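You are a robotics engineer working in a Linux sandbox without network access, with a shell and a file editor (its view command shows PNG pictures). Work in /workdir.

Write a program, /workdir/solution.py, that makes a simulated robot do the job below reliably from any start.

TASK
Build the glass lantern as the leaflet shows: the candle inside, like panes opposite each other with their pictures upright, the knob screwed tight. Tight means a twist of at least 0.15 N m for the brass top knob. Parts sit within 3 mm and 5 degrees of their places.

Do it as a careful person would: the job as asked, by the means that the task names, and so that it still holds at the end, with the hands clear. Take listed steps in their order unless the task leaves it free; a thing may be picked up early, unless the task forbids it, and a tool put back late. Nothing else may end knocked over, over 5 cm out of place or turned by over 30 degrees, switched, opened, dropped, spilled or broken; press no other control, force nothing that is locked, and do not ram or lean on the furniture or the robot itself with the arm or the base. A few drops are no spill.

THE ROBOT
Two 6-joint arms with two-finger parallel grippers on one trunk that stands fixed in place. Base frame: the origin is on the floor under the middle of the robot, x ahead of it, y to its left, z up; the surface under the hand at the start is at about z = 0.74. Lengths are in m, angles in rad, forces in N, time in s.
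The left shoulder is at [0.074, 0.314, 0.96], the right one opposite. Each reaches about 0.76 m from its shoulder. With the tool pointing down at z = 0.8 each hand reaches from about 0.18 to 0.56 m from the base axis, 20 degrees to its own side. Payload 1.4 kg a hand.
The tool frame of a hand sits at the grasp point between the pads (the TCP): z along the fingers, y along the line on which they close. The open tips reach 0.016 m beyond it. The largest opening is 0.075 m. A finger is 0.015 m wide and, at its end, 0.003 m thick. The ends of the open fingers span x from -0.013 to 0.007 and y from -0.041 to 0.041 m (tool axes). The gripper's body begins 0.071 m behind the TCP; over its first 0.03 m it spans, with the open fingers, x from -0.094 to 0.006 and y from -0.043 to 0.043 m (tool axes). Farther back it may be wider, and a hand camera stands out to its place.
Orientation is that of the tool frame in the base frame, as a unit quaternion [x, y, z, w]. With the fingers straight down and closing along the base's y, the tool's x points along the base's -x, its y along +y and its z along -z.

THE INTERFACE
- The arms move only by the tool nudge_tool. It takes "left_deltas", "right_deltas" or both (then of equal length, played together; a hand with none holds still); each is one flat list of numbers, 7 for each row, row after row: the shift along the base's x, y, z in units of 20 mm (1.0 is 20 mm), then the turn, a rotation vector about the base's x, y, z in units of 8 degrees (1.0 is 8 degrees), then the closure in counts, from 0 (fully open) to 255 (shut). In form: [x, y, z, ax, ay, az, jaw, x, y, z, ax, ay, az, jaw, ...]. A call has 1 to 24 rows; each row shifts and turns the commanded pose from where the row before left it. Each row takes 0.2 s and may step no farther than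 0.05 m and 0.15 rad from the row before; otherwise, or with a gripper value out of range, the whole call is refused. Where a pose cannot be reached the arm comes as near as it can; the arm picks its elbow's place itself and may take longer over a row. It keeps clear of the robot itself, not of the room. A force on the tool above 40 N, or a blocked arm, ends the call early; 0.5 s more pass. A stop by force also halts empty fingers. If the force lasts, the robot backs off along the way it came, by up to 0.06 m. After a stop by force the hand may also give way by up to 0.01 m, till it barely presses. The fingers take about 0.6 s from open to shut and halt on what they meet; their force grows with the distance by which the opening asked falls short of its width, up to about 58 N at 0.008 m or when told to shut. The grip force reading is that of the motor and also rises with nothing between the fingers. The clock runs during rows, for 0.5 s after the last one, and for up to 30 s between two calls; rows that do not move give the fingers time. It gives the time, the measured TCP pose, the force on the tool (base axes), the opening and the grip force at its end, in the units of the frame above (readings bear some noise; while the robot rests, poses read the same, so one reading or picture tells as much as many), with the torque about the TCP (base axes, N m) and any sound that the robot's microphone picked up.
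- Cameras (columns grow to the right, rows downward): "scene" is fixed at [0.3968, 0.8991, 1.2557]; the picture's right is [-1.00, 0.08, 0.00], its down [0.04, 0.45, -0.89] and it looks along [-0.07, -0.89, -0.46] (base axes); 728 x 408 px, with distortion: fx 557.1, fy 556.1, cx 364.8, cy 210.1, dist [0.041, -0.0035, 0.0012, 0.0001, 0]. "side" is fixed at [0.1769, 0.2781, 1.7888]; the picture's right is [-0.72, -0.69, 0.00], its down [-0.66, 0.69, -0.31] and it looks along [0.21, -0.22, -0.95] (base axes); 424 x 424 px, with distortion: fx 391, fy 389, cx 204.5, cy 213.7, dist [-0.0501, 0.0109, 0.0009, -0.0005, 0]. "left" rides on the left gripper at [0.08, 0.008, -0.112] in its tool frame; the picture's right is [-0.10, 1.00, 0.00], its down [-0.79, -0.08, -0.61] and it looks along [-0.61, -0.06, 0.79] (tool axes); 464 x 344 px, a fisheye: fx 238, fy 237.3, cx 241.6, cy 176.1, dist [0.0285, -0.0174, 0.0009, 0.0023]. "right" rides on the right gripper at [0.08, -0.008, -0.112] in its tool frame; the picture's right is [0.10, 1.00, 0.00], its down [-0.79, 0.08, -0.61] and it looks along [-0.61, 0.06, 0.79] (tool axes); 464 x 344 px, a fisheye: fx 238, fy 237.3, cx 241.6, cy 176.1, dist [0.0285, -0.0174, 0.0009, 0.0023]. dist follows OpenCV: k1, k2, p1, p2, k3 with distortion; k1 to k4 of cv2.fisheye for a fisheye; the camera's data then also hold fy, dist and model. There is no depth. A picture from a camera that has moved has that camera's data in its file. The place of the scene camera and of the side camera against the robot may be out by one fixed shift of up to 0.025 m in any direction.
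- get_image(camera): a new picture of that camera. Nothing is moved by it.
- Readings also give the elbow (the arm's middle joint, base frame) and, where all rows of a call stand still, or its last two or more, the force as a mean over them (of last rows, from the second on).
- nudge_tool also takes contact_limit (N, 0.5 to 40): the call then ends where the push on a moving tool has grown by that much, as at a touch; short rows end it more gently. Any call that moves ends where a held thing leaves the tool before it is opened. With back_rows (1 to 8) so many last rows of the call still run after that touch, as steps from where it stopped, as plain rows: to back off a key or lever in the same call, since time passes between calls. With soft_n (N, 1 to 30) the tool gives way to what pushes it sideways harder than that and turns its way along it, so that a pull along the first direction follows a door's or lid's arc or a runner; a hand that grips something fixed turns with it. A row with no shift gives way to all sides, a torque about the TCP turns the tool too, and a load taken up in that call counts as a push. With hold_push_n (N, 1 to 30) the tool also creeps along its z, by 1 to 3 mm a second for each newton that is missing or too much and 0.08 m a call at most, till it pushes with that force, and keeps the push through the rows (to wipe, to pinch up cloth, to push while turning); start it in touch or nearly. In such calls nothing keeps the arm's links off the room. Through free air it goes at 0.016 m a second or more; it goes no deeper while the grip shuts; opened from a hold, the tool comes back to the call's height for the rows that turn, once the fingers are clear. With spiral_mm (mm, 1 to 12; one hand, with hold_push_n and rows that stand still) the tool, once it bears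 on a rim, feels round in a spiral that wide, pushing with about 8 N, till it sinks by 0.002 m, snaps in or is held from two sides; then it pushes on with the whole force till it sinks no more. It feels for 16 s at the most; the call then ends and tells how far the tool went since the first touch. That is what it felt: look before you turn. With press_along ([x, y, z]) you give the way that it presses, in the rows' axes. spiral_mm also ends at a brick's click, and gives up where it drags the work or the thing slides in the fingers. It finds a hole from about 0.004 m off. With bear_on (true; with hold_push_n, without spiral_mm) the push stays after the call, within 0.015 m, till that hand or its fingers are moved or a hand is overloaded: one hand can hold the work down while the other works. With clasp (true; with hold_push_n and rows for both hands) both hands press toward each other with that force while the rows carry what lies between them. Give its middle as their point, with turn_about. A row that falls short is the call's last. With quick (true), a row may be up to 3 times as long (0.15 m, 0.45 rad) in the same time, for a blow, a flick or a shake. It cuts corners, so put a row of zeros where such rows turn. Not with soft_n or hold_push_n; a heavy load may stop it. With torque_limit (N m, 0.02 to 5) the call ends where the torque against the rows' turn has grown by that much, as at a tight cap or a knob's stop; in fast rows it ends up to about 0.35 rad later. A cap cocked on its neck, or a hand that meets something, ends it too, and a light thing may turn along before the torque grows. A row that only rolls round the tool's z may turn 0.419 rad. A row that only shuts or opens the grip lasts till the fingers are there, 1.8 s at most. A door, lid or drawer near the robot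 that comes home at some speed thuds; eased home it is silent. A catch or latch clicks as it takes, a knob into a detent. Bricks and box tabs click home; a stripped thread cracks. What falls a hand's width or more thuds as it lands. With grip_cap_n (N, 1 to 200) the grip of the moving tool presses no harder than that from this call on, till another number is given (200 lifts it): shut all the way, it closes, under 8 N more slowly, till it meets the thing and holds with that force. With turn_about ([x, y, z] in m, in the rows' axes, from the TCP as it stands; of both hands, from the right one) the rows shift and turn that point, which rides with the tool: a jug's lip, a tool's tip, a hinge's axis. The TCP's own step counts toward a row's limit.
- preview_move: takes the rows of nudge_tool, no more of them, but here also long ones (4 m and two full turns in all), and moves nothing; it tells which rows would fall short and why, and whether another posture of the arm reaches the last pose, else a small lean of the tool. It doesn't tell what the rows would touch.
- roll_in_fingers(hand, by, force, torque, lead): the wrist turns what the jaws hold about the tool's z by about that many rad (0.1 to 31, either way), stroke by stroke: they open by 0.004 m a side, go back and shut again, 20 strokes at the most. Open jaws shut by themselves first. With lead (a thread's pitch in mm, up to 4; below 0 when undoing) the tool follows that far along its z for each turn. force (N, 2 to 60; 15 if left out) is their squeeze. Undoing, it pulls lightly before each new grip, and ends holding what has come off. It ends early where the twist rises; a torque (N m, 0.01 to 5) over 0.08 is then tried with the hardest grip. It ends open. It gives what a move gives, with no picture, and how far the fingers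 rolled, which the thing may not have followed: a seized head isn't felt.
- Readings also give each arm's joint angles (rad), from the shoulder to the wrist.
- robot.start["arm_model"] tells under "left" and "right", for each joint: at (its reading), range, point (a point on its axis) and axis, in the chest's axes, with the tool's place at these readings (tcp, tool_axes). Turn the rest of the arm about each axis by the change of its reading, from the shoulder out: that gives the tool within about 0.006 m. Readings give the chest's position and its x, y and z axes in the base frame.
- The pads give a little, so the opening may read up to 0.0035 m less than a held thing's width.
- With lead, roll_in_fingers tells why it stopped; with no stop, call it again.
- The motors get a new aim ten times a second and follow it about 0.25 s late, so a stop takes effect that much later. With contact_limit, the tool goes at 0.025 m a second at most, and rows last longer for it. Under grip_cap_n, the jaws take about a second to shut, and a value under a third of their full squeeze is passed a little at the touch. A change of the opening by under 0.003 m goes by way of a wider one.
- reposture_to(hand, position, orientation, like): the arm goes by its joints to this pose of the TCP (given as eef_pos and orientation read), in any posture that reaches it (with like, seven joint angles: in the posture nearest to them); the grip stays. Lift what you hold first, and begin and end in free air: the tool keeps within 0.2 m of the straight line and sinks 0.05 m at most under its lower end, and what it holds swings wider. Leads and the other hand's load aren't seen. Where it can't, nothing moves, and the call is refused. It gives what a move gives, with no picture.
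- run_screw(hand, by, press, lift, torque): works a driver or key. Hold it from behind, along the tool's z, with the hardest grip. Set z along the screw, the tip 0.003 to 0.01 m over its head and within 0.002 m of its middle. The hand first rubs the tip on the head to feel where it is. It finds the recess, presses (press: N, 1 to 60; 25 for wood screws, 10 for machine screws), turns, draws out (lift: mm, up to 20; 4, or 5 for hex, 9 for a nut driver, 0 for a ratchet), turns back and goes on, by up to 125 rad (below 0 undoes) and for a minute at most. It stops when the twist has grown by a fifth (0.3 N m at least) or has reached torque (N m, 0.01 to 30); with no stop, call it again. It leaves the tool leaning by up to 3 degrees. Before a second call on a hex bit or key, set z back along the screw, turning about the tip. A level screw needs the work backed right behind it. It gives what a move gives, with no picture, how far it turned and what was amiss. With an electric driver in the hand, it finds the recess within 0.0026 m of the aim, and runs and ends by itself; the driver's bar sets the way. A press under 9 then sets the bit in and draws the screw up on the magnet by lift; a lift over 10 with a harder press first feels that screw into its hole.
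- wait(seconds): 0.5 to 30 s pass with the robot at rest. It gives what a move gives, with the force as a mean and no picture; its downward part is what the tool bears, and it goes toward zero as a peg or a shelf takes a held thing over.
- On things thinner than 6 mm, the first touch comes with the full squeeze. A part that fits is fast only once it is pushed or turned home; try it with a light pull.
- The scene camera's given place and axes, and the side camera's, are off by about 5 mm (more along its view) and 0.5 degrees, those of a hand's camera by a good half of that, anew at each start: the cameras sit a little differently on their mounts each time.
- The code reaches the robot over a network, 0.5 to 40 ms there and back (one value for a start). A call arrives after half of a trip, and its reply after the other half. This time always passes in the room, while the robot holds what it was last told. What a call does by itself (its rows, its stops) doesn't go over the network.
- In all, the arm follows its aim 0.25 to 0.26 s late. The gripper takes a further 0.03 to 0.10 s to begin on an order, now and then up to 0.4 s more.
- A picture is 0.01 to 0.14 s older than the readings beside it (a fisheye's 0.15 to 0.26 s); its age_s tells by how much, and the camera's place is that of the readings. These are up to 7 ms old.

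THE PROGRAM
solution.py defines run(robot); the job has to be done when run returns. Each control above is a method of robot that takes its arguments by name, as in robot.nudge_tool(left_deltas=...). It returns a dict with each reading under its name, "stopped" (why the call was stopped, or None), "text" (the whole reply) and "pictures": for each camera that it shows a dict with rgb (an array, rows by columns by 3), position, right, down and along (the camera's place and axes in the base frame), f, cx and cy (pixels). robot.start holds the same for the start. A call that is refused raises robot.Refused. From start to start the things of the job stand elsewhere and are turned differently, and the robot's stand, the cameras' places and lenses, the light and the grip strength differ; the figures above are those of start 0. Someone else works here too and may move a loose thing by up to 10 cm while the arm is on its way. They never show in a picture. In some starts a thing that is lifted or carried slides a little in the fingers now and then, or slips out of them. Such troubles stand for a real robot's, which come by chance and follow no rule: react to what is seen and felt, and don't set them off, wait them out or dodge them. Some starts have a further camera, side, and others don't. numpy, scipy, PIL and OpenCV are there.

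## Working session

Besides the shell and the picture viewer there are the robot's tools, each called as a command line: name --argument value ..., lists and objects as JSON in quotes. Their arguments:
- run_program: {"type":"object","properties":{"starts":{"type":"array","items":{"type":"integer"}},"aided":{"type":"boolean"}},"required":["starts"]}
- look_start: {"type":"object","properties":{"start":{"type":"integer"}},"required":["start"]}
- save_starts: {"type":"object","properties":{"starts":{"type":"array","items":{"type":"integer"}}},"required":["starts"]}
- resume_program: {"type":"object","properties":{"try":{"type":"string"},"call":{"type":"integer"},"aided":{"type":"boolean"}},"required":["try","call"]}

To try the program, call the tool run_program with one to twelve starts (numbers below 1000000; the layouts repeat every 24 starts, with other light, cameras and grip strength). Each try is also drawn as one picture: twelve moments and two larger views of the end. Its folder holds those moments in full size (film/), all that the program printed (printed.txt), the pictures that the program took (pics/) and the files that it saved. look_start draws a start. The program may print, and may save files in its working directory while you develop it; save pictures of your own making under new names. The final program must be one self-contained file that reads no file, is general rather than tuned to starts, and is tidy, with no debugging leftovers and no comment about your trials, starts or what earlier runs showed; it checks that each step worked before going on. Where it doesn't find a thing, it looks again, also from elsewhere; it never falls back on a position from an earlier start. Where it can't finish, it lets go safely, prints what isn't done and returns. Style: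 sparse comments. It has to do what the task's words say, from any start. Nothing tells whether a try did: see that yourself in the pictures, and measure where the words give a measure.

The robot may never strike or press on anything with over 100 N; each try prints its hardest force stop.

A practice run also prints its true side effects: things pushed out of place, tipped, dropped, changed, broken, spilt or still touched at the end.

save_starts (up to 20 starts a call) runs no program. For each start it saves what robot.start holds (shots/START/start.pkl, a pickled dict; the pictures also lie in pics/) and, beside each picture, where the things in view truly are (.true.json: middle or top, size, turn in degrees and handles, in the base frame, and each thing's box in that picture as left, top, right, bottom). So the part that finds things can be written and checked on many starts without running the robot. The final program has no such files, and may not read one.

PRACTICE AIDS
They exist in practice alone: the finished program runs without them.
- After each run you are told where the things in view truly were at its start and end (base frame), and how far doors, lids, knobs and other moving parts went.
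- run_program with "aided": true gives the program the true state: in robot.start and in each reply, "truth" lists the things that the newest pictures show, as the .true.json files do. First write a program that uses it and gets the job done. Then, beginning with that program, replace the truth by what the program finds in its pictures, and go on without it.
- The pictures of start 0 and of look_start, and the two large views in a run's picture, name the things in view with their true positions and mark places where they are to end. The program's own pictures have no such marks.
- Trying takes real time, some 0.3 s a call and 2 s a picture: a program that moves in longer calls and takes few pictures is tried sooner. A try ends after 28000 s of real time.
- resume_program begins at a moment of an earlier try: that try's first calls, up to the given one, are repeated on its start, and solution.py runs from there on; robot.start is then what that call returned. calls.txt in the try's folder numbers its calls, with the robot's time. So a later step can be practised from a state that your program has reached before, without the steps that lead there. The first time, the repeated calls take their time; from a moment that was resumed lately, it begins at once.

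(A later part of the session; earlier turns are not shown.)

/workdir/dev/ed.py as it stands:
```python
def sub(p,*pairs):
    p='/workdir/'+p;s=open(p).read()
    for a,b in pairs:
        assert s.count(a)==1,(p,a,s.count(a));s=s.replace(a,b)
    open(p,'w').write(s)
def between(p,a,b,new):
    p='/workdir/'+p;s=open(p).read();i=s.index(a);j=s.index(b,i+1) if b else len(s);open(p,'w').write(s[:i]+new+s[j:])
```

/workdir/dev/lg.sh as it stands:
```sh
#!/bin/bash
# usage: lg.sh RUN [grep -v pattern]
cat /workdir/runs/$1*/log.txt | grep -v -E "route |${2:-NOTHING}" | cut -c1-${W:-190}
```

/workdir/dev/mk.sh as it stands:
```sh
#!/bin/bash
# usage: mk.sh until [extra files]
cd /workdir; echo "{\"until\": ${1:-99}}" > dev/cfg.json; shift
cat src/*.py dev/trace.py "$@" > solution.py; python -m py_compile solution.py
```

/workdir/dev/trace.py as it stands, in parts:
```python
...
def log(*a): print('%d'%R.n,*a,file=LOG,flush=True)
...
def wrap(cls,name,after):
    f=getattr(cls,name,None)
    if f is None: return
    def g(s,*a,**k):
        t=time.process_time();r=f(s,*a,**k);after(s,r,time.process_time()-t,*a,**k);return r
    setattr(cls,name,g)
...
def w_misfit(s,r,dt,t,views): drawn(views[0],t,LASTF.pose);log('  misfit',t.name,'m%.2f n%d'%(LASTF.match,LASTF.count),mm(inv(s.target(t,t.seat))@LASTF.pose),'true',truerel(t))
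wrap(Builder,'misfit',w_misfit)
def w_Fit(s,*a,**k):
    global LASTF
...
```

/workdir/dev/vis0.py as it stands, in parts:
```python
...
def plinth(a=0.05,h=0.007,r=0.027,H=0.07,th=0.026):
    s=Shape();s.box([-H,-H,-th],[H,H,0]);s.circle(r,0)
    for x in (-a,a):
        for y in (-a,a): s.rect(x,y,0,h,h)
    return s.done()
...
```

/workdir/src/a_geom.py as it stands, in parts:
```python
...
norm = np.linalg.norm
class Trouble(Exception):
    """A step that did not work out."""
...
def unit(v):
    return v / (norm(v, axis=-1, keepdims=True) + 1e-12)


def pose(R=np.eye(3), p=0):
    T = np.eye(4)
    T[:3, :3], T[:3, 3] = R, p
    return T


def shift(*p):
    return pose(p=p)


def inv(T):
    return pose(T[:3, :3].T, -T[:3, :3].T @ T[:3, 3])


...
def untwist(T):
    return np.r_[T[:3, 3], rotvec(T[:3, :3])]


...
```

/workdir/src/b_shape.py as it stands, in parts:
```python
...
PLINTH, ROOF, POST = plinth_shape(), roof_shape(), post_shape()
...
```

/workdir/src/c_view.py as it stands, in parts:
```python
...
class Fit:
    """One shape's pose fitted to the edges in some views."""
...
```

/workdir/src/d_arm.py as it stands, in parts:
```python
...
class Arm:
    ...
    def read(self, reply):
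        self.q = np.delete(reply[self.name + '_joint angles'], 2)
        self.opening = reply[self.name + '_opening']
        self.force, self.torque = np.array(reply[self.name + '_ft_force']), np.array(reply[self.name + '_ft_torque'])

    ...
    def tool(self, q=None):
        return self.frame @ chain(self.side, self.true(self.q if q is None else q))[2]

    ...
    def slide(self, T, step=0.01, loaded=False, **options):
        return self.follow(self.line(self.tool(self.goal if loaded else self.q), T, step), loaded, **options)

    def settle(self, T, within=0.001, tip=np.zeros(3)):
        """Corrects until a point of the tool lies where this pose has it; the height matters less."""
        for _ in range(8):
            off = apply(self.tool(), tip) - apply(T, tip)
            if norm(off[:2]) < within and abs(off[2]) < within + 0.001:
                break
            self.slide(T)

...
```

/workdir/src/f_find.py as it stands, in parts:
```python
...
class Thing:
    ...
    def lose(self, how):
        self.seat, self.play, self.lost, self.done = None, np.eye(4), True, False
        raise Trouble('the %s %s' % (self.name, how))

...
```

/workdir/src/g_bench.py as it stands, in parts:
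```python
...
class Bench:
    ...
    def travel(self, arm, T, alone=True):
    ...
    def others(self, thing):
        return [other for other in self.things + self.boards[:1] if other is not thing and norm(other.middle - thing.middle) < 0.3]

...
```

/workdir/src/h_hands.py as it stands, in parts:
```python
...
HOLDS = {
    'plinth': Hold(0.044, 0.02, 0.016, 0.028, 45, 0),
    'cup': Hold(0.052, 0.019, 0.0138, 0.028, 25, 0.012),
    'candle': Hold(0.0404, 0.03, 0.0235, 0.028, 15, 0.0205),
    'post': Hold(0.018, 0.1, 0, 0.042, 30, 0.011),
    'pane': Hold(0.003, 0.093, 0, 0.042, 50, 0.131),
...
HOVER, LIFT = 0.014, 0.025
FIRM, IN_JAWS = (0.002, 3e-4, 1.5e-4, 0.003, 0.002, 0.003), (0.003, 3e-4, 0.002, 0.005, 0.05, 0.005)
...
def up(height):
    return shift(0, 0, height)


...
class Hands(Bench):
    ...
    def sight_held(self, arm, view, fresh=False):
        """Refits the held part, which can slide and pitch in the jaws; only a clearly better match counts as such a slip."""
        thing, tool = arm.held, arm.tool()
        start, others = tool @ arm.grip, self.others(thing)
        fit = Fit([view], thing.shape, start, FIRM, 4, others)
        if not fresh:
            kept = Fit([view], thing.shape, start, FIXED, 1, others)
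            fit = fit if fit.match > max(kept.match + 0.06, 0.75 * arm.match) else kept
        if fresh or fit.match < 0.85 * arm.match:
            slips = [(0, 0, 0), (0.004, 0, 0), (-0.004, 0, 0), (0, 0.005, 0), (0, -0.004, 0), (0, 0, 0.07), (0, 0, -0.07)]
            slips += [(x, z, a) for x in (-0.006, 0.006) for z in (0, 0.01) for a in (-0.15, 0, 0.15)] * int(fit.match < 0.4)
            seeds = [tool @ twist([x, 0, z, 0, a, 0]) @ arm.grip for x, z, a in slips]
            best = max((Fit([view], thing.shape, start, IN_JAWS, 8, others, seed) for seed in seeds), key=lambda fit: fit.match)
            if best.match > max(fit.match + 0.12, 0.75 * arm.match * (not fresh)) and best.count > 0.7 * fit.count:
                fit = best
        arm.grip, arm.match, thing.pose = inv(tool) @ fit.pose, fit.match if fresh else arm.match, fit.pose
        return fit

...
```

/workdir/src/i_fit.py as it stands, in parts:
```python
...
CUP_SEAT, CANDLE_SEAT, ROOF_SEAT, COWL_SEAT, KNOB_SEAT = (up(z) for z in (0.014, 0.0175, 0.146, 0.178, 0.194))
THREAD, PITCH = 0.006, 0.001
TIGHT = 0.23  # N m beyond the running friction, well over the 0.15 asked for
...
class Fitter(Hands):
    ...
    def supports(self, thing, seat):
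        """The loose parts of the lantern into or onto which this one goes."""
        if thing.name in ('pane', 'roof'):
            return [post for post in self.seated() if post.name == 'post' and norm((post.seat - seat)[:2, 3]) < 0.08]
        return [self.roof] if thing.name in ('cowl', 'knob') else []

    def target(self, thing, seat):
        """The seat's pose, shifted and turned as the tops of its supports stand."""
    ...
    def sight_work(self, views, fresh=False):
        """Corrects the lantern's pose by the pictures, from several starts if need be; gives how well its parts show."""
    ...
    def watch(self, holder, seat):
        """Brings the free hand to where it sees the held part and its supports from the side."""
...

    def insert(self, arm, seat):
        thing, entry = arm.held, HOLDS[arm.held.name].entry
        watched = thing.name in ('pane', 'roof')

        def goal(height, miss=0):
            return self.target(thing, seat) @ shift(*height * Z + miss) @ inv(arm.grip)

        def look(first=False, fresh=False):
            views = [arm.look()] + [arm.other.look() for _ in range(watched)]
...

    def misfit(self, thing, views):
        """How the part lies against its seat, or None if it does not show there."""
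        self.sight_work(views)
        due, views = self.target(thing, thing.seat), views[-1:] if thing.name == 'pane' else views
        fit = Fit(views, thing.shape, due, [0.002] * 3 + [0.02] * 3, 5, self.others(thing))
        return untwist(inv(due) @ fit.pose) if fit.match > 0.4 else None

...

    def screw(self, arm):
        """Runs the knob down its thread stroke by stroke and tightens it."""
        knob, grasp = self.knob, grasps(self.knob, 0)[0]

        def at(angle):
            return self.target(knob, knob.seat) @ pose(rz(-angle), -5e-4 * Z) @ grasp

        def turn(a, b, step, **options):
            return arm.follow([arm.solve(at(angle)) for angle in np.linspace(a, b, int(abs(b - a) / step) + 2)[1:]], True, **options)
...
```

```bash
cd /workdir && W=170 dev/lg.sh 028 | sed -n '10,140p'
```

```text
527   resight knob True m0.88 f0.90 n41 err[-1.0 -2.0 -0.3] t3/0 0.2s
529   resight knob True m0.95 f0.88 n45 err[-0.7 -1.5 -0.3] t2/0 0.2s
539   held knob m78 n28 g[-3.0 -0.1 27.6][0.0 -0.1 -0.0] op26.7 err[-0.0 -1.3 0.0] t2/0
539  insert knob
542   work 97 64 - - - - 75 off[-1.3 -0.8 19.1][0.1 -0.5 0.6] rel[1.0 0.6 0.9] t1 m80 n28 g[-3.0 -0.1 27.6][0.0 -0.1 -0.0]
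545   work 98 65 - - - - 76 off[-0.2 0.1 9.2][0.1 -0.0 -0.1] rel[1.1 0.6 1.0] t2 m69 n28 g[-3.0 -0.1 27.6][0.0 -0.1 -0.0]
546     slide [-1.6 -0.1 1.4][-0.4 0.2 0.1] aim z -5.0 F [ 0.2 -0.1  1.8]
547   work 98 65 - - - - 78 off[4.6 -0.2 -1.4][-0.4 -10.4 -0.0] rel[3.5 1.6 -1.9] t0 m67 n26 g[-2.7 -0.2 31.0][0.1 10.5 -0.0]
548     slide [6.6 1.7 10.3][0.3 -11.0 -0.1] aim z 12.0 F [ 1.8 -0.6 -0.7]
549   work 94 53 - - - - 71 off[3.3 -0.5 2.3][0.3 -11.6 0.3] rel[3.5 -0.2 -9.2] t1 m60 n27 g[-2.7 -0.2 31.0][0.1 10.5 -0.0]
555   work - 40 - - - - 35 off[8.5 -0.5 4.5][-0.1 -0.2 -0.5] rel[12.4 1.2 -13.7] t10 m64 n24 g[-2.7 -0.2 31.0][0.1 10.5 -0.0]
561   work - 41 - - - - 11 off[-6.7 1.0 14.3][-0.5 0.1 0.7] rel[7.4 0.5 -9.7] t9 m74 n27 g[-2.7 -0.2 31.0][0.1 10.5 -0.0]
564   work - 39 - - - - 18 off[-0.0 1.5 10.8][-0.4 0.2 -0.4] rel[5.7 1.8 -8.4] t9 m67 n27 g[-2.7 -0.2 31.0][0.1 10.5 -0.0]
566   work - 42 - - - - 17 off[-1.0 4.0 9.3][-0.4 0.1 0.2] rel[4.7 4.6 -8.9] t9 m70 n27 g[-2.7 -0.2 31.0][0.1 10.5 -0.0]
567     slide [0.9 0.5 -5.4][0.3 -0.0 -0.1] aim z -5.0 F [ 0.4  0.4 -0.3]
568   work - 59 - - - - 42 off[-3.0 10.6 -5.2][-0.8 -0.0 0.0] rel[2.4 9.3 -8.4] t9 m69 n27 g[-2.7 -0.2 31.0][0.1 10.5 -0.0]
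569     slide [-0.7 8.2 11.4][-0.9 -0.0 0.1] aim z 12.0 F [-0.5  0.9 -1. ]
570   work - 72 - - - - 59 off[-2.0 11.6 11.6][-1.7 0.1 0.1] rel[2.0 7.9 -8.7] t9 m68 n27 g[-2.7 -0.2 31.0][0.1 10.5 -0.0]
573   work - 78 - - - - 65 off[-4.9 0.8 12.1][-0.5 5.6 -0.2] rel[-0.0 6.4 -5.7] t9 m82 n27 g[-2.3 -0.2 28.6][0.1 4.9 0.0]
575   work 90 72 - - - - 68 off[-1.0 -0.4 9.9][-0.3 0.4 0.4] rel[-0.2 6.2 -5.0] t5 m68 n27 g[-2.3 -0.2 28.6][0.1 4.9 0.0]
576     slide [-0.5 -1.4 0.3][0.5 0.4 0.3] aim z -5.0 F [1.8 0.  3.7]
577   work 95 78 - - - - 76 off[0.8 -0.3 0.2][0.6 0.7 -0.2] rel[0.8 5.0 -5.6] t6 m60 n27 g[-2.3 -0.2 28.6][0.1 4.9 0.0]
577  inserted [1.4 -2.7 0.2][0.6 0.7 -0.2] F [1.8 0.  3.7]
578     turn True 9 T 0.10
582   work 58 70 - - - - 77 err[5.4 -2.1 4.6] t3/0
582   misfit knob m0.69 n46 [0.2 -0.1 1.2][1.9 -0.4 0.0] true [9.5 -0.5 5.5] t6
587     turn True 12 T 0.04
590   work 34 67 - - - - 83 err[6.7 3.0 4.1] t3/0
590   misfit knob m0.70 n45 [0.3 -0.5 0.3][1.4 0.2 -0.0] true [11.9 3.2 4.3] t6
592     turn True 12 T 0.11
596   work 55 70 - - - - 77 err[6.4 -1.8 4.7] t3/0
596   misfit knob m0.68 n46 [0.3 -0.2 -1.0][1.7 -0.9 -0.0] true [11.1 -0.4 3.0] t6
598     turn True 12 T 0.04
601   work 84 70 - - - - 82 err[6.6 -2.0 4.8] t3/0
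601   misfit knob m0.65 n46 [-0.3 -0.3 0.6][1.3 0.1 0.0] true [10.3 -0.7 4.0] t6
603     turn True 12 T 0.07
607   work 84 70 - - - - 79 err[5.5 -2.7 4.5] t3/0
607   misfit knob m0.61 n46 [-0.2 -0.6 -0.4][0.5 -0.2 0.0] true [10.0 -0.9 3.4] t6
609     turn True 12 T 0.06
613   work 85 71 - 17 - - 79 err[6.0 -1.2 4.4] t3/0
613   misfit knob m0.67 n46 [0.0 -0.5 -0.0][1.3 -0.4 -0.0] true [10.1 -0.6 3.8] t6
617     turn True 12 T 0.04
621   work 83 70 - - - - 80 err[5.4 -1.7 4.4] t3/0
621   misfit knob m0.65 n45 [-0.3 -0.4 -0.4][1.3 0.4 0.0] true [9.1 -0.6 3.8] t6
623     turn True 12 T 0.05
626   work 84 71 - - - - 78 err[4.6 -1.9 4.4] t3/0
626   misfit knob m0.65 n45 [-0.2 -0.7 0.1][0.4 0.1 0.0] true [9.1 -0.5 4.3] t6
628     turn True 12 T 0.06
631   work 84 70 - - - - 80 err[5.2 -2.8 4.8] t3/0
631   misfit knob m0.68 n46 [0.6 -0.7 -0.8][0.1 -0.7 -0.0] true [9.3 -0.7 4.2] t6
634     turn True 12 T 0.01
638   work 83 69 - - - - 85 err[5.0 -3.2 4.7] t3/0
638   misfit knob m0.63 n44 [0.4 -0.6 0.3][1.1 -0.7 0.0] true [10.4 -0.8 3.9] t6
640     turn True 12 T 0.08
644   work 83 70 - - - - 85 err[6.0 -2.4 4.5] t3/0
644   misfit knob m0.68 n46 [0.1 -0.4 0.0][1.1 -0.6 0.0] true [9.5 -0.6 3.7] t6
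647     turn True 12 T 0.06
652   work 81 69 - - - - 84 err[5.7 -3.0 4.4] t3/0
652   misfit knob m0.64 n46 [0.1 -0.6 -0.2][0.9 -0.3 0.0] true [10.3 -0.8 3.6] t6
654     turn True 12 T 0.04
658   work 85 71 - - - - 81 err[6.0 -2.9 4.4] t3/0
658   misfit knob m0.65 n46 [0.0 -0.5 -0.4][0.9 -0.0 0.0] true [10.4 -0.4 3.8] t6
666     turn True 12 T 0.06
670   work 83 70 - - - - 82 err[5.9 -2.9 4.5] t3/0
670   misfit knob m0.61 n46 [0.4 -0.5 -0.4][0.6 -0.4 0.0] true [11.2 -1.3 4.2] t6
672     turn True 12 T 0.07
675   work 83 68 - - - - 78 err[4.9 -2.5 4.6] t3/0
675   misfit knob m0.67 n45 [0.4 -0.6 0.3][0.9 -0.6 -0.0] true [10.5 -1.3 4.5] t6
679     turn True 12 T 0.03
684   work 37 71 - - - - 83 err[6.1 -1.6 4.6] t3/0
684   misfit knob m0.60 n45 [-0.3 -0.7 -0.1][0.6 0.5 0.0] true [10.4 -0.4 4.3] t6
687     turn True 12 T 0.01
691   work 84 68 - - - - 81 err[5.6 -3.0 4.5] t3/0
691   misfit knob m0.63 n45 [-0.2 -0.7 0.1][0.6 -0.1 0.0] true [10.5 -0.7 4.4] t6
693     turn True 12 T 0.07
696   work 84 69 - 15 - - 81 err[5.9 -2.7 4.6] t3/0
696   misfit knob m0.69 n46 [0.3 -0.7 -0.8][0.3 -0.1 0.0] true [10.4 -0.4 3.2] t6
698     turn True 12 T 0.04
701   work 82 70 - - - - 79 err[5.9 -2.1 4.0] t3/0
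701   misfit knob m0.68 n45 [0.0 -0.6 -0.1][0.9 0.0 0.0] true [10.5 -0.5 4.0] t6
703     turn True 12 T 0.07
708   work 85 68 - 15 - - 83 err[5.2 -2.6 4.2] t3/0
708   misfit knob m0.66 n44 [0.1 -0.7 -0.1][0.4 0.1 0.0] true [10.5 -0.6 4.1] t6
710     turn True 12 T 0.04
713   work 81 70 - 14 - - 82 err[6.0 -2.6 4.6] t3/0
713   misfit knob m0.63 n46 [0.0 -0.3 0.0][1.4 -0.0 0.0] true [10.4 -0.5 4.2] t6
715     turn True 12 T 0.04
719   work 84 71 - 14 - - 81 err[6.6 -2.3 4.7] t3/0
719   misfit knob m0.67 n46 [-0.1 -0.3 -0.2][1.1 0.2 0.0] true [10.6 -1.5 4.2] t6
723     turn True 12 T 0.03
727   work 83 71 - 14 - - 82 err[6.2 -2.4 4.9] t3/0
727   misfit knob m0.67 n45 [0.3 -0.2 -0.4][1.0 -0.0 0.0] true [10.2 -1.5 4.4] t6
729     turn True 12 T 0.04
733   work 86 70 - - - - 82 err[5.7 -2.2 4.4] t3/0
733   misfit knob m0.66 n46 [0.2 -0.6 0.2][0.4 -0.1 0.0] true [10.4 -1.3 4.9] t6
735     turn True 12 T 0.07
739   work 82 69 - - - - 81 err[5.2 -2.1 4.3] t3/0
739   misfit knob m0.68 n46 [-0.0 -0.7 -0.1][0.1 -0.1 0.0] true [10.3 -1.2 3.7] t6
741     turn True 12 T 0.01
745   work 84 71 - 12 - - 82 err[5.9 -1.3 4.8] t3/0
745   misfit knob m0.64 n45 [0.1 -0.3 0.1][1.0 -0.1 0.0] true [10.4 -1.3 3.8] t6
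747     turn True 12 T 0.08
751   work 84 69 - - - - 84 err[5.6 -3.1 4.8] t3/0
751   misfit knob m0.67 n46 [0.1 -0.6 -0.4][0.3 0.0 0.0] true [10.5 -0.7 3.7] t6
754     turn True 12 T -0.02
758   work 34 71 - 16 - - 84 err[6.4 -2.2 4.6] t3/0
758   misfit knob m0.61 n46 [-0.1 -0.2 0.2][1.0 0.0 0.0] true [10.3 -0.5 4.1] t6
761     turn True 12 T 0.07
765   work 84 69 - - - - 84 err[6.9 -3.1 5.0] t3/0
765   misfit knob m0.64 n46 [-0.1 -0.3 -0.1][0.9 -0.1 0.0] true [11.4 -0.7 3.9] t6
769     turn True 12 T 0.01
773   work 83 72 - 13 - - 80 err[6.1 -2.9 4.5] t3/0
773   misfit knob m0.65 n46 [-0.1 -0.5 -0.3][0.6 0.6 0.0] true [10.5 -1.3 4.1] t6
776     turn True 12 T 0.00
780   work 83 69 - - - - 84 err[5.4 -2.5 4.4] t3/0
780   misfit knob m0.67 n45 [-0.0 -0.5 0.1][1.1 0.1 0.0] true [10.5 -1.1 4.4] t6
782     turn True 12 T 0.07
786   work 84 70 - - - - 84 err[5.4 -3.0 4.8] t3/0
786   misfit knob m0.61 n46 [0.0 -0.4 -0.3][0.7 0.1 0.0] true [10.4 -1.5 3.3] t6
788     turn True 12 T 0.05
795   work 85 70 - - - - 82 err[6.7 -1.6 4.4] t3/0
795   misfit knob m0.59 n45 [0.1 -0.3 -0.1][1.0 0.0 0.0] true [10.5 -1.2 3.5] t6
798     turn True 12 T 0.07
802   work 85 68 - - - - 83 err[6.4 -3.0 4.8] t3/0
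802   misfit knob m0.64 n46 [0.0 -0.5 -0.4][0.5 0.1 -0.0] true [10.7 -0.6 3.6] t6
804     turn True 12 T 0.06
808   work 84 69 - 15 - - 81 err[5.7 -1.4 4.1] t3/0
808   misfit knob m0.68 n46 [0.3 -0.5 -0.3][0.8 0.3 0.0] true [10.5 -1.0 4.0] t6
810     turn True 12 T 0.05
814   work 83 68 - - - - 81 err[6.7 -2.5 5.1] t3/0
814   misfit knob m0.63 n45 [-0.0 -0.2 0.2][0.9 0.4 0.0] true [10.7 -1.2 4.3] t6
```

View /workdir/runs/028_start38/film.png

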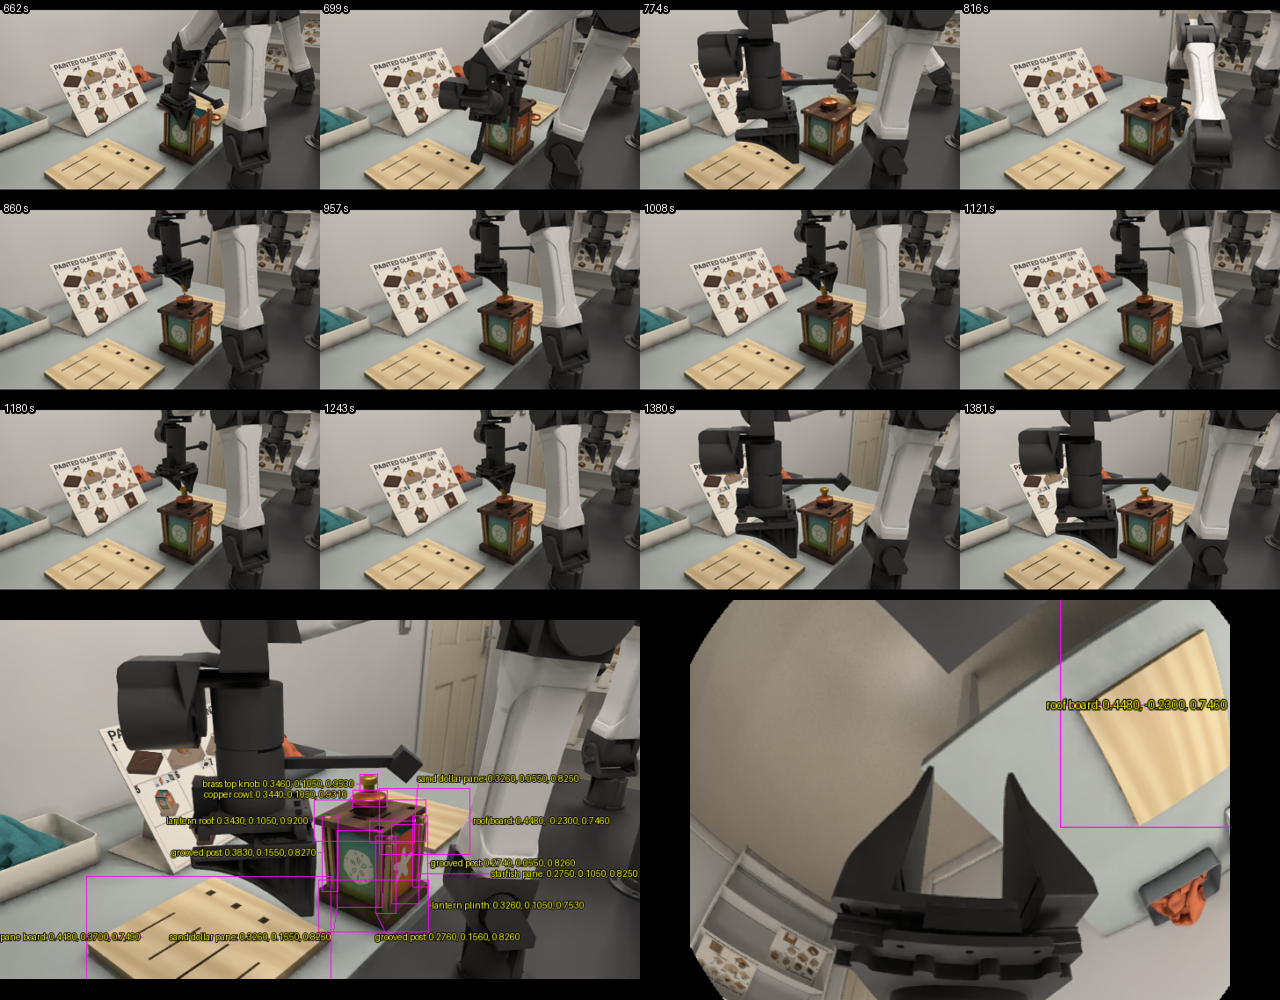

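```bash
cd /workdir && W=170 dev/lg.sh 028 | tail -32 | cut -c1-120; python - <<'E'
exec(open('dev/ed.py').read())
between('src/i_fit.py',"    def insert(self","    def misfit(",'''    def offset(self, arm, seat, first=False, fresh=False):
        """Looks at the held part and the lantern; gives how the part lies against its seat."""
        thing = arm.held
        views = [arm.look()] + [arm.other.look() for _ in range(thing.name in WATCHED)]
        quality = self.sight_work(views, first)
        for support in self.supports(thing, seat):
            if quality[support] < 0.3:
                support.lose('has moved')
        if self.sight_held(arm, views[-1], fresh).match < 0.4 and fresh:
            raise Trouble('the %s does not show in the fingers' % thing.name)
        return untwist(inv(self.target(thing, seat)) @ thing.pose)

    def over(self, arm, seat, place):
        """The tool pose that holds the part at a place relative to its seat."""
        return self.target(arm.held, seat) @ shift(*place) @ inv(arm.grip)

    def align(self, arm, seat, aside):
        """Brings the held part just above its entry, set aside along the line of sight, where the pictures tell least."""
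        watched, height = arm.held.name in WATCHED, HOLDS[arm.held.name].entry + 0.005
        self.offset(arm, seat, True, watched)
        miss = aside * unit((inv(self.target(arm.held, seat)) @ arm.tool())[:3, 0] * [1, 1, 0])
        for k in range(4):
            arm.settle(self.over(arm, seat, miss + height * Z), 8e-4, arm.grip[:3, 3])
            off = self.offset(arm, seat, False, watched)
            if norm(off[:2] - miss[:2]) < 0.001 + 1e-4 * k and norm(off[3:]) < 0.012 + 0.003 * k:
                break
        return miss

    def lower(self, arm, seat, miss, attempt):
        """Lowers the held part by stages; tells whether it went home."""
        entry = HOLDS[arm.held.name].entry
        levels = [entry - depth for depth in (0.007, 0.018) if entry > depth] + [-0.005]
        for level in levels:
            arm.slide(self.over(arm, seat, miss + level * Z), 0.002 if level > entry - 0.02 else 0.004, level != levels[0], contact_limit=16)
            if arm.held is self.knob:
                return self.caught(arm)
            off = self.offset(arm, seat)
            if not -0.0035 < off[2] < max(level + 0.0065, min(0.005, 0.6 * entry + 4e-4 * attempt)) or norm(off[3:5]) > 0.06:
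                return False
        return True

    def insert(self, arm, seat):
        thing, entry = arm.held, HOLDS[arm.held.name].entry
        self.travel(arm, self.over(arm, seat, (entry + HOVER) * Z))
        if thing.name in WATCHED:
            self.watch(arm, seat)
        for attempt, aside in enumerate((0, 0, 0.0012, -0.0012, 0.002, -0.002)):
            miss, home = self.align(arm, seat, aside), False
            try:
                home = self.lower(arm, seat, miss, attempt)
            finally:
                if arm.held and not home:
                    rise = entry + 0.008 - (inv(self.target(thing, seat)) @ arm.tool(arm.goal) @ arm.grip)[2, 3]
                    arm.slide(shift(*rise * self.plinth.pose[:3, 2]) @ arm.tool(arm.goal), 0.004, loaded=True)
            if home:
                return
        raise Trouble('the %s would not go in' % thing.name)

''')
sub('src/i_fit.py',("THREAD, PITCH =","WATCHED = ('pane', 'roof')  # the holding hand's camera shows too little of how these go in\nTHREAD, PITCH ="),
('''    def screw(self''','''    def caught(self, arm):
        """Whether the knob has taken the thread, so that the roof follows a light pull."""
        def heights():
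            view = arm.look()
            roof = max((Fit([view], ROOF, self.roof.pose, [0.002] * 3 + [0.01] * 3, 4, self.others(self.roof), up(z) @ self.roof.pose)
                        for z in (0, 0.003)), key=lambda fit: fit.match)
            return np.array([arm.tool()[2, 3], roof.pose[2, 3]])

        down, low = arm.tool(arm.goal), heights()
        while (rise := arm.tool()[2, 3] - low[0]) < 0.0025 and arm.tool(arm.goal)[2, 3] < low[0] + 0.008:
            arm.slide(up(max(0.0015, low[0] + 0.002 - arm.tool(arm.goal)[2, 3])) @ arm.tool(arm.goal), 0.003, loaded=True)
        follows = (heights() - low)[1] > 0.5 * rise
        self.debug2 = rise, (heights() - low)
        if follows:
            arm.slide(down, 0.003, loaded=True)
        return follows

    def screw(self'''))
sub('src/h_hands.py',("""            best = max((Fit([view], thing.shape, start, IN_JAWS, 8, others, seed) for seed in seeds), key=lambda fit: fit.match)
            if best.match > max(fit.match + 0.12, 0.75 * arm.match * (not fresh)) and best.count > 0.7 * fit.count:
""","""            best = max((Fit([view], thing.shape, start, IN_JAWS, 8, others, seed) for seed in seeds), key=lambda fit: fit.match)
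            doubt = 0.07 + 0.6 / np.sqrt(best.count + 1) + 0.4 * min(0.2, norm(untwist(inv(start) @ best.pose)[3:]))
            if best.match > max(fit.match + doubt, 0.75 * arm.match * (not fresh)) and best.count > 0.7 * fit.count:
"""))
sub('dev/trace.py',("wrap(Builder,'misfit',w_misfit)","wrap(Builder,'misfit',w_misfit)\nwrap(Builder,'caught',lambda s,r,dt,a:log('  caught',r,s.debug2[0]*1e3,s.debug2[1]*1e3))"))
E
dev/mk.sh 99
```

```text
814   misfit knob m0.63 n45 [-0.0 -0.2 0.2][0.9 0.4 0.0] true [10.7 -1.2 4.3] t6
818     turn True 12 T 0.02
821   work 86 68 - 16 - - 78 err[6.3 -2.8 4.4] t3/0
821   misfit knob m0.66 n46 [-0.1 -0.6 -0.2][0.5 0.2 0.0] true [10.7 -0.3 4.1] t6
824     turn True 12 T 0.05
828   work 84 69 - 15 - - 81 err[7.3 -2.5 4.9] t3/0
828   misfit knob m0.62 n46 [-0.0 -0.4 0.1][0.4 0.3 0.0] true [10.8 -1.0 4.2] t6
830     turn True 12 T 0.09
836   work 85 69 - - - - 83 err[6.5 -1.9 4.5] t3/0
836   misfit knob m0.68 n45 [0.1 -0.6 -0.4][0.5 0.5 0.0] true [10.8 -0.9 3.1] t6
839     turn True 12 T 0.03
843   work 82 68 - - - - 78 err[6.5 -3.8 4.5] t3/0
843   misfit knob m0.71 n45 [-0.0 -0.4 0.1][0.6 0.3 -0.0] true [11.1 -1.9 3.5] t6
846     turn True 12 T 0.06
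850   work 83 70 - 18 - - 84 err[6.8 -2.2 4.9] t3/0
850   misfit knob m0.60 n45 [0.0 -0.2 -0.2][1.3 0.3 0.0] true [10.7 -1.2 3.5] t6
855     turn True 12 T 0.07
859   work 86 70 - - - - 77 err[6.2 -2.5 4.6] t3/0
859   misfit knob m0.68 n45 [0.1 -0.5 -0.3][0.7 0.3 0.0] true [10.8 -1.2 3.7] t6
862   !! nudge_tool stopped in row 12 (left hand): the torque grew by the amount asked; the commanded pose is now the me
862     turn False 12 T 0.03
867   work 83 67 - - - - 75 err[7.6 -2.2 4.6] t3/0
867   misfit knob m0.72 n45 [0.3 -0.4 -0.1][1.1 0.3 0.0] true [12.2 -1.5 4.0] t5
869     turn True 2 T 0.08
870     turn True 2 T 0.20
871     turn True 2 T 0.21
872     turn True 2 T 0.25
873     turn True 2 T 0.24
874     turn True 2 T 0.30
875     turn True 2 T 0.36
877 STEP 14 done; resume at call 877 clock 1375 cpu 17
879 END None
```

resume_program --try "027_start38" --call 497 --aided true

```text
start 38: the program ran to its end; ended at 1113 s after 157 calls; force stops 0; side effects: none; picture: runs/029_start38/film.png
truly, at the start (base frame, m): lantern plinth middle [0.409, 0.011, 0.753], turned 71.0 degrees; grooved post middle [0.352, 0.29, 0.818], turned -90.0 degrees; grooved post middle [0.416, 0.29, 0.818], turned -90.0 degrees; grooved post middle [0.48, 0.29, 0.818], turned -90.0 degrees; grooved post middle [0.544, 0.29, 0.818], turned -90.0 degrees; sand dollar pane middle [0.419, 0.41, 0.805], turned -90.0 degrees; starfish pane middle [0.355, 0.41, 0.805], turned -90.0 degrees; starfish pane middle [0.483, 0.41, 0.805], turned -90.0 degrees; sand dollar pane middle [0.547, 0.41, 0.805], turned -90.0 degrees; brass candle cup middle [0.512, -0.373, 0.758], turned -178.0 degrees; stub candle middle [0.543, -0.053, 0.758], turned -34.0 degrees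; lantern roof middle [0.567, -0.173, 0.781], turned 180.0 degrees; copper cowl middle [0.353, -0.16, 0.76], turned 85.0 degrees; brass top knob middle [0.429, -0.289, 0.766], turned -64.0 degrees; pane board middle [0.448, 0.37, 0.749], turned -90.0 degrees; roof board middle [0.448, -0.23, 0.746], turned -90.0 degrees
truly, at the end (base frame, m): lantern plinth middle [0.326, 0.106, 0.753], turned 90.0 degrees; grooved post middle [0.276, 0.156, 0.826], turned -91.0 degrees; grooved post middle [0.275, 0.056, 0.826], turned 179.0 degrees; grooved post middle [0.375, 0.055, 0.826], turned -91.0 degrees; grooved post middle [0.376, 0.155, 0.826], turned -91.0 degrees; starfish pane middle [0.276, 0.107, 0.825], turned 89.0 degrees; sand dollar pane middle [0.327, 0.156, 0.825], turned 179.0 degrees; stub candle middle [0.324, 0.106, 0.776], turned -3.0 degrees; lantern roof middle [0.326, 0.105, 0.915], turned -91.0 degrees; copper cowl middle [0.325, 0.106, 0.926], turned 159.0 degrees; brass top knob middle [0.326, 0.105, 0.948], turned -27.0 degrees; pane board middle [0.448, 0.37, 0.749], turned -90.0 degrees; roof board middle [0.448, -0.23, 0.746], turned -90.0 degrees
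ended
```

```bash
cd /workdir && W=150 dev/lg.sh 029 "work .* err|resight" | tail -52
```

```text
497 RESUMED /workdir/runs/027_start38/state14.pkl 0.0
497  pick knob right cost 0.52 pitch -0 lean 0
511   held knob m88 n28 g[-4.4 -0.3 26.7][0.0 0.0 0.0] op26.4 err[2.2 -0.8 -0.8] t2/0
514   held knob m82 n28 g[-4.4 -0.3 26.7][0.0 0.0 0.0] op26.4 err[0.4 1.4 0.2] t0/2
521   set down at [275.0 -50.0 740.0]
521  pick knob left cost 0.78 pitch -0 lean 0
534   held knob m80 n27 g[-3.1 -0.2 25.7][0.0 0.4 0.0] op26.5 err[-0.5 -1.4 0.3] t2/0
534  insert knob
537   work 98 65 - - - - 76 off[-2.6 2.0 17.6][0.6 -0.7 0.3] rel[1.3 0.3 0.3] t1 m79 n27 g[-3.1 -0.2 25.7][0.0 0.4 0.0]
540   work 98 65 - - - - 77 off[-0.3 0.5 9.9][0.1 0.1 -0.1] rel[0.9 0.8 0.6] t2 m66 n27 g[-3.1 -0.2 25.7][0.0 0.4 0.0]
541     slide [-0.8 -0.1 1.4][-0.1 0.5 0.1] aim z -5.0 F [ 1.4 -0.5  4.1]
543     slide [1.0 0.2 2.9][0.1 0.2 0.4] aim z 3.5 F [ 0.2 -0.9 -2.4]
544     slide [0.4 0.9 4.0][0.3 0.1 0.3] aim z 5.0 F [-0.5  1.3 -3.2]
547     slide [-0.4 0.2 0.8][-0.2 0.7 0.3] aim z -5.0 F [ 1.3 -0.3  4.7]
547   caught True 2.5892902260427064 [2.6 2.5]
547  inserted [-0.4 0.2 0.8][-0.2 0.7 0.3] F [ 1.3 -0.3  4.7]
550     turn True 49 T 0.04
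556   misfit knob m0.69 n44 [-0.2 -0.2 -0.3][-0.1 0.0 -0.0] true [1.1 -1.0 -0.7] t0
562     turn True 51 T 0.04
566   misfit knob m0.59 n46 [-0.4 0.2 -0.2][0.8 -0.0 0.0] true [1.0 -1.0 -0.5] t0
571     turn True 51 T 0.05
577   misfit knob m0.66 n46 [-0.7 -0.2 -0.4][0.1 0.2 0.0] true [1.1 -1.1 -1.3] t0
582     turn True 51 T 0.01
586   misfit knob m0.67 n46 [-0.7 -0.2 -0.6][0.0 0.4 0.0] true [1.2 -0.7 -1.8] t0
590     turn True 51 T 0.00
594   misfit knob m0.64 n45 [-0.2 -0.2 -1.0][0.3 -0.2 0.0] true [1.0 -0.8 -1.2] t0
600     turn True 51 T 0.06
604   misfit knob m0.69 n44 [-0.5 -0.3 -0.6][-0.4 0.2 -0.0] true [1.0 -0.5 -1.2] t0
608     turn True 51 T 0.01
613   misfit knob m0.67 n46 [-0.4 -0.2 -0.6][-0.1 -0.0 0.0] true [0.8 -1.4 -0.7] t0
618     turn True 51 T 0.02
623   misfit knob m0.69 n46 [-0.4 -0.4 -0.6][-0.3 0.1 -0.0] true [-0.0 -0.5 -1.1] t0
628     turn True 51 T 0.02
633   misfit knob m0.65 n46 [-0.2 -0.2 -0.9][0.1 0.0 0.0] true [1.2 -0.5 -1.4] t0
637   !! nudge_tool stopped in row 5 (left hand): the torque grew by the amount asked; the commanded pose is now the measured one | left joints allow 
637     turn False 51 T 0.03
643   misfit knob m0.71 n45 [-0.4 -0.2 0.0][0.1 -0.2 0.0] true [0.8 -1.5 -0.6] t0
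646     turn True 2 T 0.13
647     turn True 2 T 0.17
648     turn True 2 T 0.19
649     turn True 2 T 0.25
650     turn True 2 T 0.26
652 STEP 14 done; resume at call 652 clock 1107 cpu 5
654 END None
```

```bash
cd /workdir && ls runs/029*/ && python - <<'E'
exec(open('dev/ed.py').read())
sub('src/i_fit.py',("        self.debug2 = rise, (heights() - low)\n",""))
sub('dev/trace.py',("log('  caught',r,s.debug2[0]*1e3,s.debug2[1]*1e3)","log('  caught',r)"))
E
cat > dev/sm.sh <<'E'
#!/bin/bash
# usage: sm.sh first last : summary of runs
for d in /workdir/runs/*; do n=$(basename $d | cut -c1-3); if [ $((10#$n)) -ge $1 ] && [ $((10#$n)) -le ${2:-999} ]; then
echo "== $(basename $d) $(grep STEP $d/log.txt | awk '{printf "%s:%s ",$3,$8}')"; grep -E "TROUBLE|!!|Error|END [^N]" $d/log.txt | grep -v "torque grew" | sed 's/TROUBLE Trying again://; s/nudge_tool //' | cut -c1-${W:-130} | head -${N:-14}; fi; done
E
chmod +x dev/sm.sh; dev/mk.sh 99; dev/sm.sh 27
```

```text
calls.txt
film
film.png
follow.pkl
log.txt
pics
printed.txt
solution.py
state15.pkl
trace.pkl
== 027_start38 12:464 13:497 
565  the knob does not sit in its place.
635  the knob cannot be found.
660  row 1 steps farther than a row can; nothing moved.
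661   !! None | left hand out of reach, approached as far as the arm can: row 7 (row 7: joint 4 at its end (1 is at the shoulder);
722  the knob cannot be found.
741  row 1 steps farther than a row can; nothing moved.
742   !! None | left hand out of reach, approached as far as the arm can: row 1 (row 1: joint 4 at its end (1 is at the shoulder);
750  row 1 steps farther than a row can; nothing moved.
751   !! None | left hand out of reach, approached as far as the arm can: row 14 (row 14: joint 4 at its end (1 is at the shoulder
761   !! None | left hand out of reach, approached as far as the arm can: row 7 (row 7: joint 4 at its end (1 is at the shoulder);
762 END the knob and all steps after it, as row 1 steps farther than a row can; nothing moved
== 028_start38 14:877 
== 029_start38 14:652 
```

run_program --starts '[48,49,50,51]' --aided true

```text
start 48: the program ran to its end; ended at 383 s after 194 calls; force stops 0; side effects: none; picture: runs/030_start48/film.png
truly, at the start (base frame, m): lantern plinth middle [0.543, 0.082, 0.753], turned 158.0 degrees; grooved post middle [0.347, 0.305, 0.818], turned -93.0 degrees; grooved post middle [0.411, 0.302, 0.818], turned -93.0 degrees; grooved post middle [0.475, 0.299, 0.818], turned -93.0 degrees; grooved post middle [0.539, 0.296, 0.818], turned -93.0 degrees; sand dollar pane middle [0.419, 0.422, 0.805], turned -93.0 degrees; starfish pane middle [0.356, 0.425, 0.805], turned -93.0 degrees; starfish pane middle [0.483, 0.419, 0.805], turned -93.0 degrees; sand dollar pane middle [0.547, 0.416, 0.805], turned -93.0 degrees; brass candle cup middle [0.399, 0.103, 0.752], turned 119.0 degrees; stub candle middle [0.553, -0.298, 0.77], turned -100.0 degrees; lantern roof middle [0.515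, -0.147, 0.781], turned 126.0 degrees; copper cowl middle [0.485, -0.372, 0.755], turned 166.0 degrees; brass top knob middle [0.393, -0.071, 0.754], turned 88.0 degrees; pane board middle [0.446, 0.38, 0.749], turned -93.0 degrees; roof board middle [0.448, -0.23, 0.746], turned -90.0 degrees
truly, at the end (base frame, m): lantern plinth middle [0.356, 0.075, 0.753], turned 91.0 degrees; grooved post middle [0.347, 0.305, 0.818], turned -93.0 degrees; grooved post middle [0.411, 0.302, 0.818], turned -93.0 degrees; grooved post middle [0.475, 0.299, 0.818], turned -93.0 degrees; grooved post middle [0.539, 0.296, 0.818], turned -93.0 degrees; sand dollar pane middle [0.419, 0.422, 0.805], turned -93.0 degrees; starfish pane middle [0.356, 0.425, 0.805], turned -93.0 degrees; starfish pane middle [0.483, 0.419, 0.805], turned -93.0 degrees; sand dollar pane middle [0.547, 0.416, 0.805], turned -93.0 degrees; brass candle cup middle [0.356, 0.075, 0.766], turned 180.0 degrees; stub candle middle [0.553, -0.298, 0.77], turned -100.0 degrees; lantern roof middle [0.515, -0.147, 0.781], turned 126.0 degrees; copper cowl middle [0.485, -0.372, 0.755], turned 166.0 degrees; brass top knob middle [0.393, -0.071, 0.754], turned 88.0 degrees; pane board middle [0.446, 0.38, 0.749], turned -93.0 degrees; roof board middle [0.448, -0.23, 0.746], turned -90.0 degrees
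Trying again: the candle is not where it was.
Trying again: the candle is not where it was.
Trying again: the candle is not where it was.
Trying again: the candle is not where it was.
Trying again: there is no spot for the candle.
Trying again: there is no spot for the candle.
FAILED 3 the candle and all steps after it, as there is no spot for the candle

start 49: the program ran to its end; ended at 1226 s after 801 calls; force stops 0; side effects: none; picture: runs/030_start49/film.png
truly, at the start (base frame, m): lantern plinth middle [0.411, 0.021, 0.753], turned -126.0 degrees; grooved post middle [0.402, 0.19, 0.818], turned -90.0 degrees; grooved post middle [0.466, 0.19, 0.818], turned -90.0 degrees; grooved post middle [0.53, 0.19, 0.818], turned -90.0 degrees; grooved post middle [0.594, 0.19, 0.818], turned -90.0 degrees; sand dollar pane middle [0.469, 0.31, 0.805], turned -90.0 degrees; starfish pane middle [0.405, 0.31, 0.805], turned -90.0 degrees; starfish pane middle [0.533, 0.31, 0.805], turned -90.0 degrees; sand dollar pane middle [0.597, 0.31, 0.805], turned -90.0 degrees; brass candle cup middle [0.396, -0.154, 0.752], turned -81.0 degrees; stub candle middle [0.453, -0.471, 0.764], turned 82.0 degrees; lantern roof middle [0.575, -0.237, 0.781], turned 145.0 degrees; copper cowl middle [0.337, -0.392, 0.754], turned 110.0 degrees; brass top knob middle [0.354, -0.269, 0.754], turned 114.0 degrees; pane board middle [0.498, 0.27, 0.749], turned -90.0 degrees; roof board middle [0.498, -0.33, 0.746], turned -90.0 degrees
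truly, at the end (base frame, m): lantern plinth middle [0.353, 0.06, 0.753], turned -180.0 degrees; grooved post middle [0.296, 0.11, 0.827], turned -90.0 degrees; grooved post middle [0.303, 0.01, 0.826], turned -90.0 degrees; grooved post middle [0.404, 0.01, 0.826], turned -90.0 degrees; grooved post middle [0.357, 0.11, 0.813], turned -90.0 degrees; sand dollar pane middle [0.47, 0.31, 0.805], turned -90.0 degrees; starfish pane middle [0.406, 0.31, 0.805], turned -90.0 degrees; starfish pane middle [0.534, 0.31, 0.805], turned -90.0 degrees; sand dollar pane middle [0.598, 0.31, 0.805], turned -90.0 degrees; brass candle cup middle [0.353, 0.06, 0.766], turned -51.0 degrees; stub candle middle [0.354, 0.061, 0.776], turned -67.0 degrees; lantern roof middle [0.575, -0.237, 0.781], turned 145.0 degrees; copper cowl middle [0.337, -0.392, 0.754], turned 110.0 degrees; brass top knob middle [0.354, -0.269, 0.754], turned 114.0 degrees; roof board middle [0.498, -0.33, 0.746], turned -90.0 degrees; pane board middle [0.498, 0.27, 0.749], turned -90.0 degrees
Trying again: the post does not sit in its place.
Trying again: the post cannot be found.
Trying again: the post cannot be found.
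Trying again: the post cannot be found.
Trying again: the post cannot be found.
Trying again: the post cannot be found.
FAILED 7 the post and all steps after it, as the post cannot be found

start 50: the program ran to its end; ended at 1097 s after 640 calls; force stops 0; side effects: none; picture: runs/030_start50/film.png
truly, at the start (base frame, m): lantern plinth middle [0.487, 0.12, 0.753], turned 119.0 degrees; grooved post middle [0.4, 0.28, 0.818], turned -87.0 degrees; grooved post middle [0.464, 0.282, 0.818], turned -87.0 degrees; grooved post middle [0.527, 0.285, 0.818], turned -87.0 degrees; grooved post middle [0.591, 0.288, 0.818], turned -87.0 degrees; sand dollar pane middle [0.461, 0.402, 0.805], turned -87.0 degrees; starfish pane middle [0.397, 0.4, 0.805], turned -87.0 degrees; starfish pane middle [0.525, 0.405, 0.805], turned -87.0 degrees; sand dollar pane middle [0.589, 0.408, 0.805], turned -87.0 degrees; brass candle cup middle [0.351, -0.047, 0.752], turned -145.0 degrees; stub candle middle [0.367, -0.277, 0.77], turned -86.0 degrees; lantern roof middle [0.548, -0.19, 0.781], turned -90.0 degrees; copper cowl middle [0.545, -0.41, 0.748], turned 121.0 degrees; brass top knob middle [0.532, -0.064, 0.754], turned 147.0 degrees; roof board middle [0.498, -0.23, 0.746], turned -90.0 degrees; pane board middle [0.492, 0.364, 0.749], turned -87.0 degrees
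truly, at the end (base frame, m): lantern plinth middle [0.371, 0.089, 0.753], turned 90.0 degrees; grooved post middle [0.422, 0.139, 0.826], turned -91.0 degrees; grooved post middle [0.322, 0.14, 0.826], turned -91.0 degrees; grooved post middle [0.321, 0.04, 0.826], turned 89.0 degrees; grooved post middle [0.421, 0.039, 0.826], turned -91.0 degrees; sand dollar pane middle [0.37, 0.039, 0.825], turned 179.0 degrees; starfish pane middle [0.421, 0.088, 0.825], turned 89.0 degrees; starfish pane middle [0.321, 0.091, 0.825], turned 89.0 degrees; sand dollar pane middle [0.372, 0.139, 0.825], turned 179.0 degrees; brass candle cup middle [0.372, 0.09, 0.766], turned -160.0 degrees; stub candle middle [0.372, 0.09, 0.776], turned 49.0 degrees; lantern roof middle [0.371, 0.089, 0.915], turned -1.0 degrees; copper cowl middle [0.372, 0.09, 0.926], turned -135.0 degrees; brass top knob middle [0.371, 0.089, 0.948], turned -119.0 degrees; pane board middle [0.492, 0.364, 0.749], turned -87.0 degrees; roof board middle [0.498, -0.23, 0.746], turned -90.0 degrees
ended

start 51: the program ran to its end; ended at 712 s after 450 calls; force stops 0; side effects: none; picture: runs/030_start51/film.png
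truly, at the start (base frame, m): lantern plinth middle [0.365, 0.042, 0.753], turned -20.0 degrees; grooved post middle [0.352, 0.24, 0.818], turned -90.0 degrees; grooved post middle [0.416, 0.24, 0.818], turned -90.0 degrees; grooved post middle [0.48, 0.24, 0.818], turned -90.0 degrees; grooved post middle [0.544, 0.24, 0.818], turned -90.0 degrees; sand dollar pane middle [0.419, 0.36, 0.805], turned -90.0 degrees; starfish pane middle [0.355, 0.36, 0.805], turned -90.0 degrees; starfish pane middle [0.483, 0.36, 0.805], turned -90.0 degrees; sand dollar pane middle [0.547, 0.36, 0.805], turned -90.0 degrees; brass candle cup middle [0.364, -0.354, 0.764], turned 54.0 degrees; stub candle middle [0.54, -0.083, 0.758], turned -46.0 degrees; lantern roof middle [0.565, -0.201, 0.781], turned 95.0 degrees; copper cowl middle [0.356, -0.098, 0.748], turned -69.0 degrees; brass top knob middle [0.646, -0.287, 0.754], turned 133.0 degrees; roof board middle [0.448, -0.28, 0.746], turned -90.0 degrees; pane board middle [0.448, 0.32, 0.749], turned -90.0 degrees
truly, at the end (base frame, m): lantern plinth middle [0.339, 0.076, 0.753], turned 0.0 degrees; grooved post middle [0.289, 0.126, 0.826], turned -90.0 degrees; grooved post middle [0.289, 0.025, 0.826], turned -180.0 degrees; grooved post middle [0.389, 0.026, 0.826], turned -180.0 degrees; grooved post middle [0.389, 0.126, 0.826], turned -91.0 degrees; sand dollar pane middle [0.34, 0.025, 0.825], turned 180.0 degrees; starfish pane middle [0.389, 0.075, 0.825], turned 91.0 degrees; starfish pane middle [0.29, 0.076, 0.825], turned 90.0 degrees; sand dollar pane middle [0.339, 0.126, 0.825], turned -180.0 degrees; brass candle cup middle [0.339, 0.076, 0.766], turned 129.0 degrees; stub candle middle [0.338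, 0.076, 0.776], turned 89.0 degrees; lantern roof middle [0.563, -0.201, 0.781], turned 95.0 degrees; copper cowl middle [0.356, -0.098, 0.748], turned -69.0 degrees; brass top knob middle [0.646, -0.287, 0.754], turned 133.0 degrees; pane board middle [0.448, 0.32, 0.749], turned -90.0 degrees; roof board middle [0.448, -0.28, 0.746], turned -90.0 degrees
Trying again: the post has moved.
Trying again: there is no way to carry the post.
Trying again: there is no way to carry the post.
Trying again: there is no way to carry the post.
Trying again: there is no way to carry the post.
Trying again: there is no way to carry the post.
Trying again: there is no way to carry the post.
FAILED 11 the post and all steps after it, as there is no way to carry the post
```

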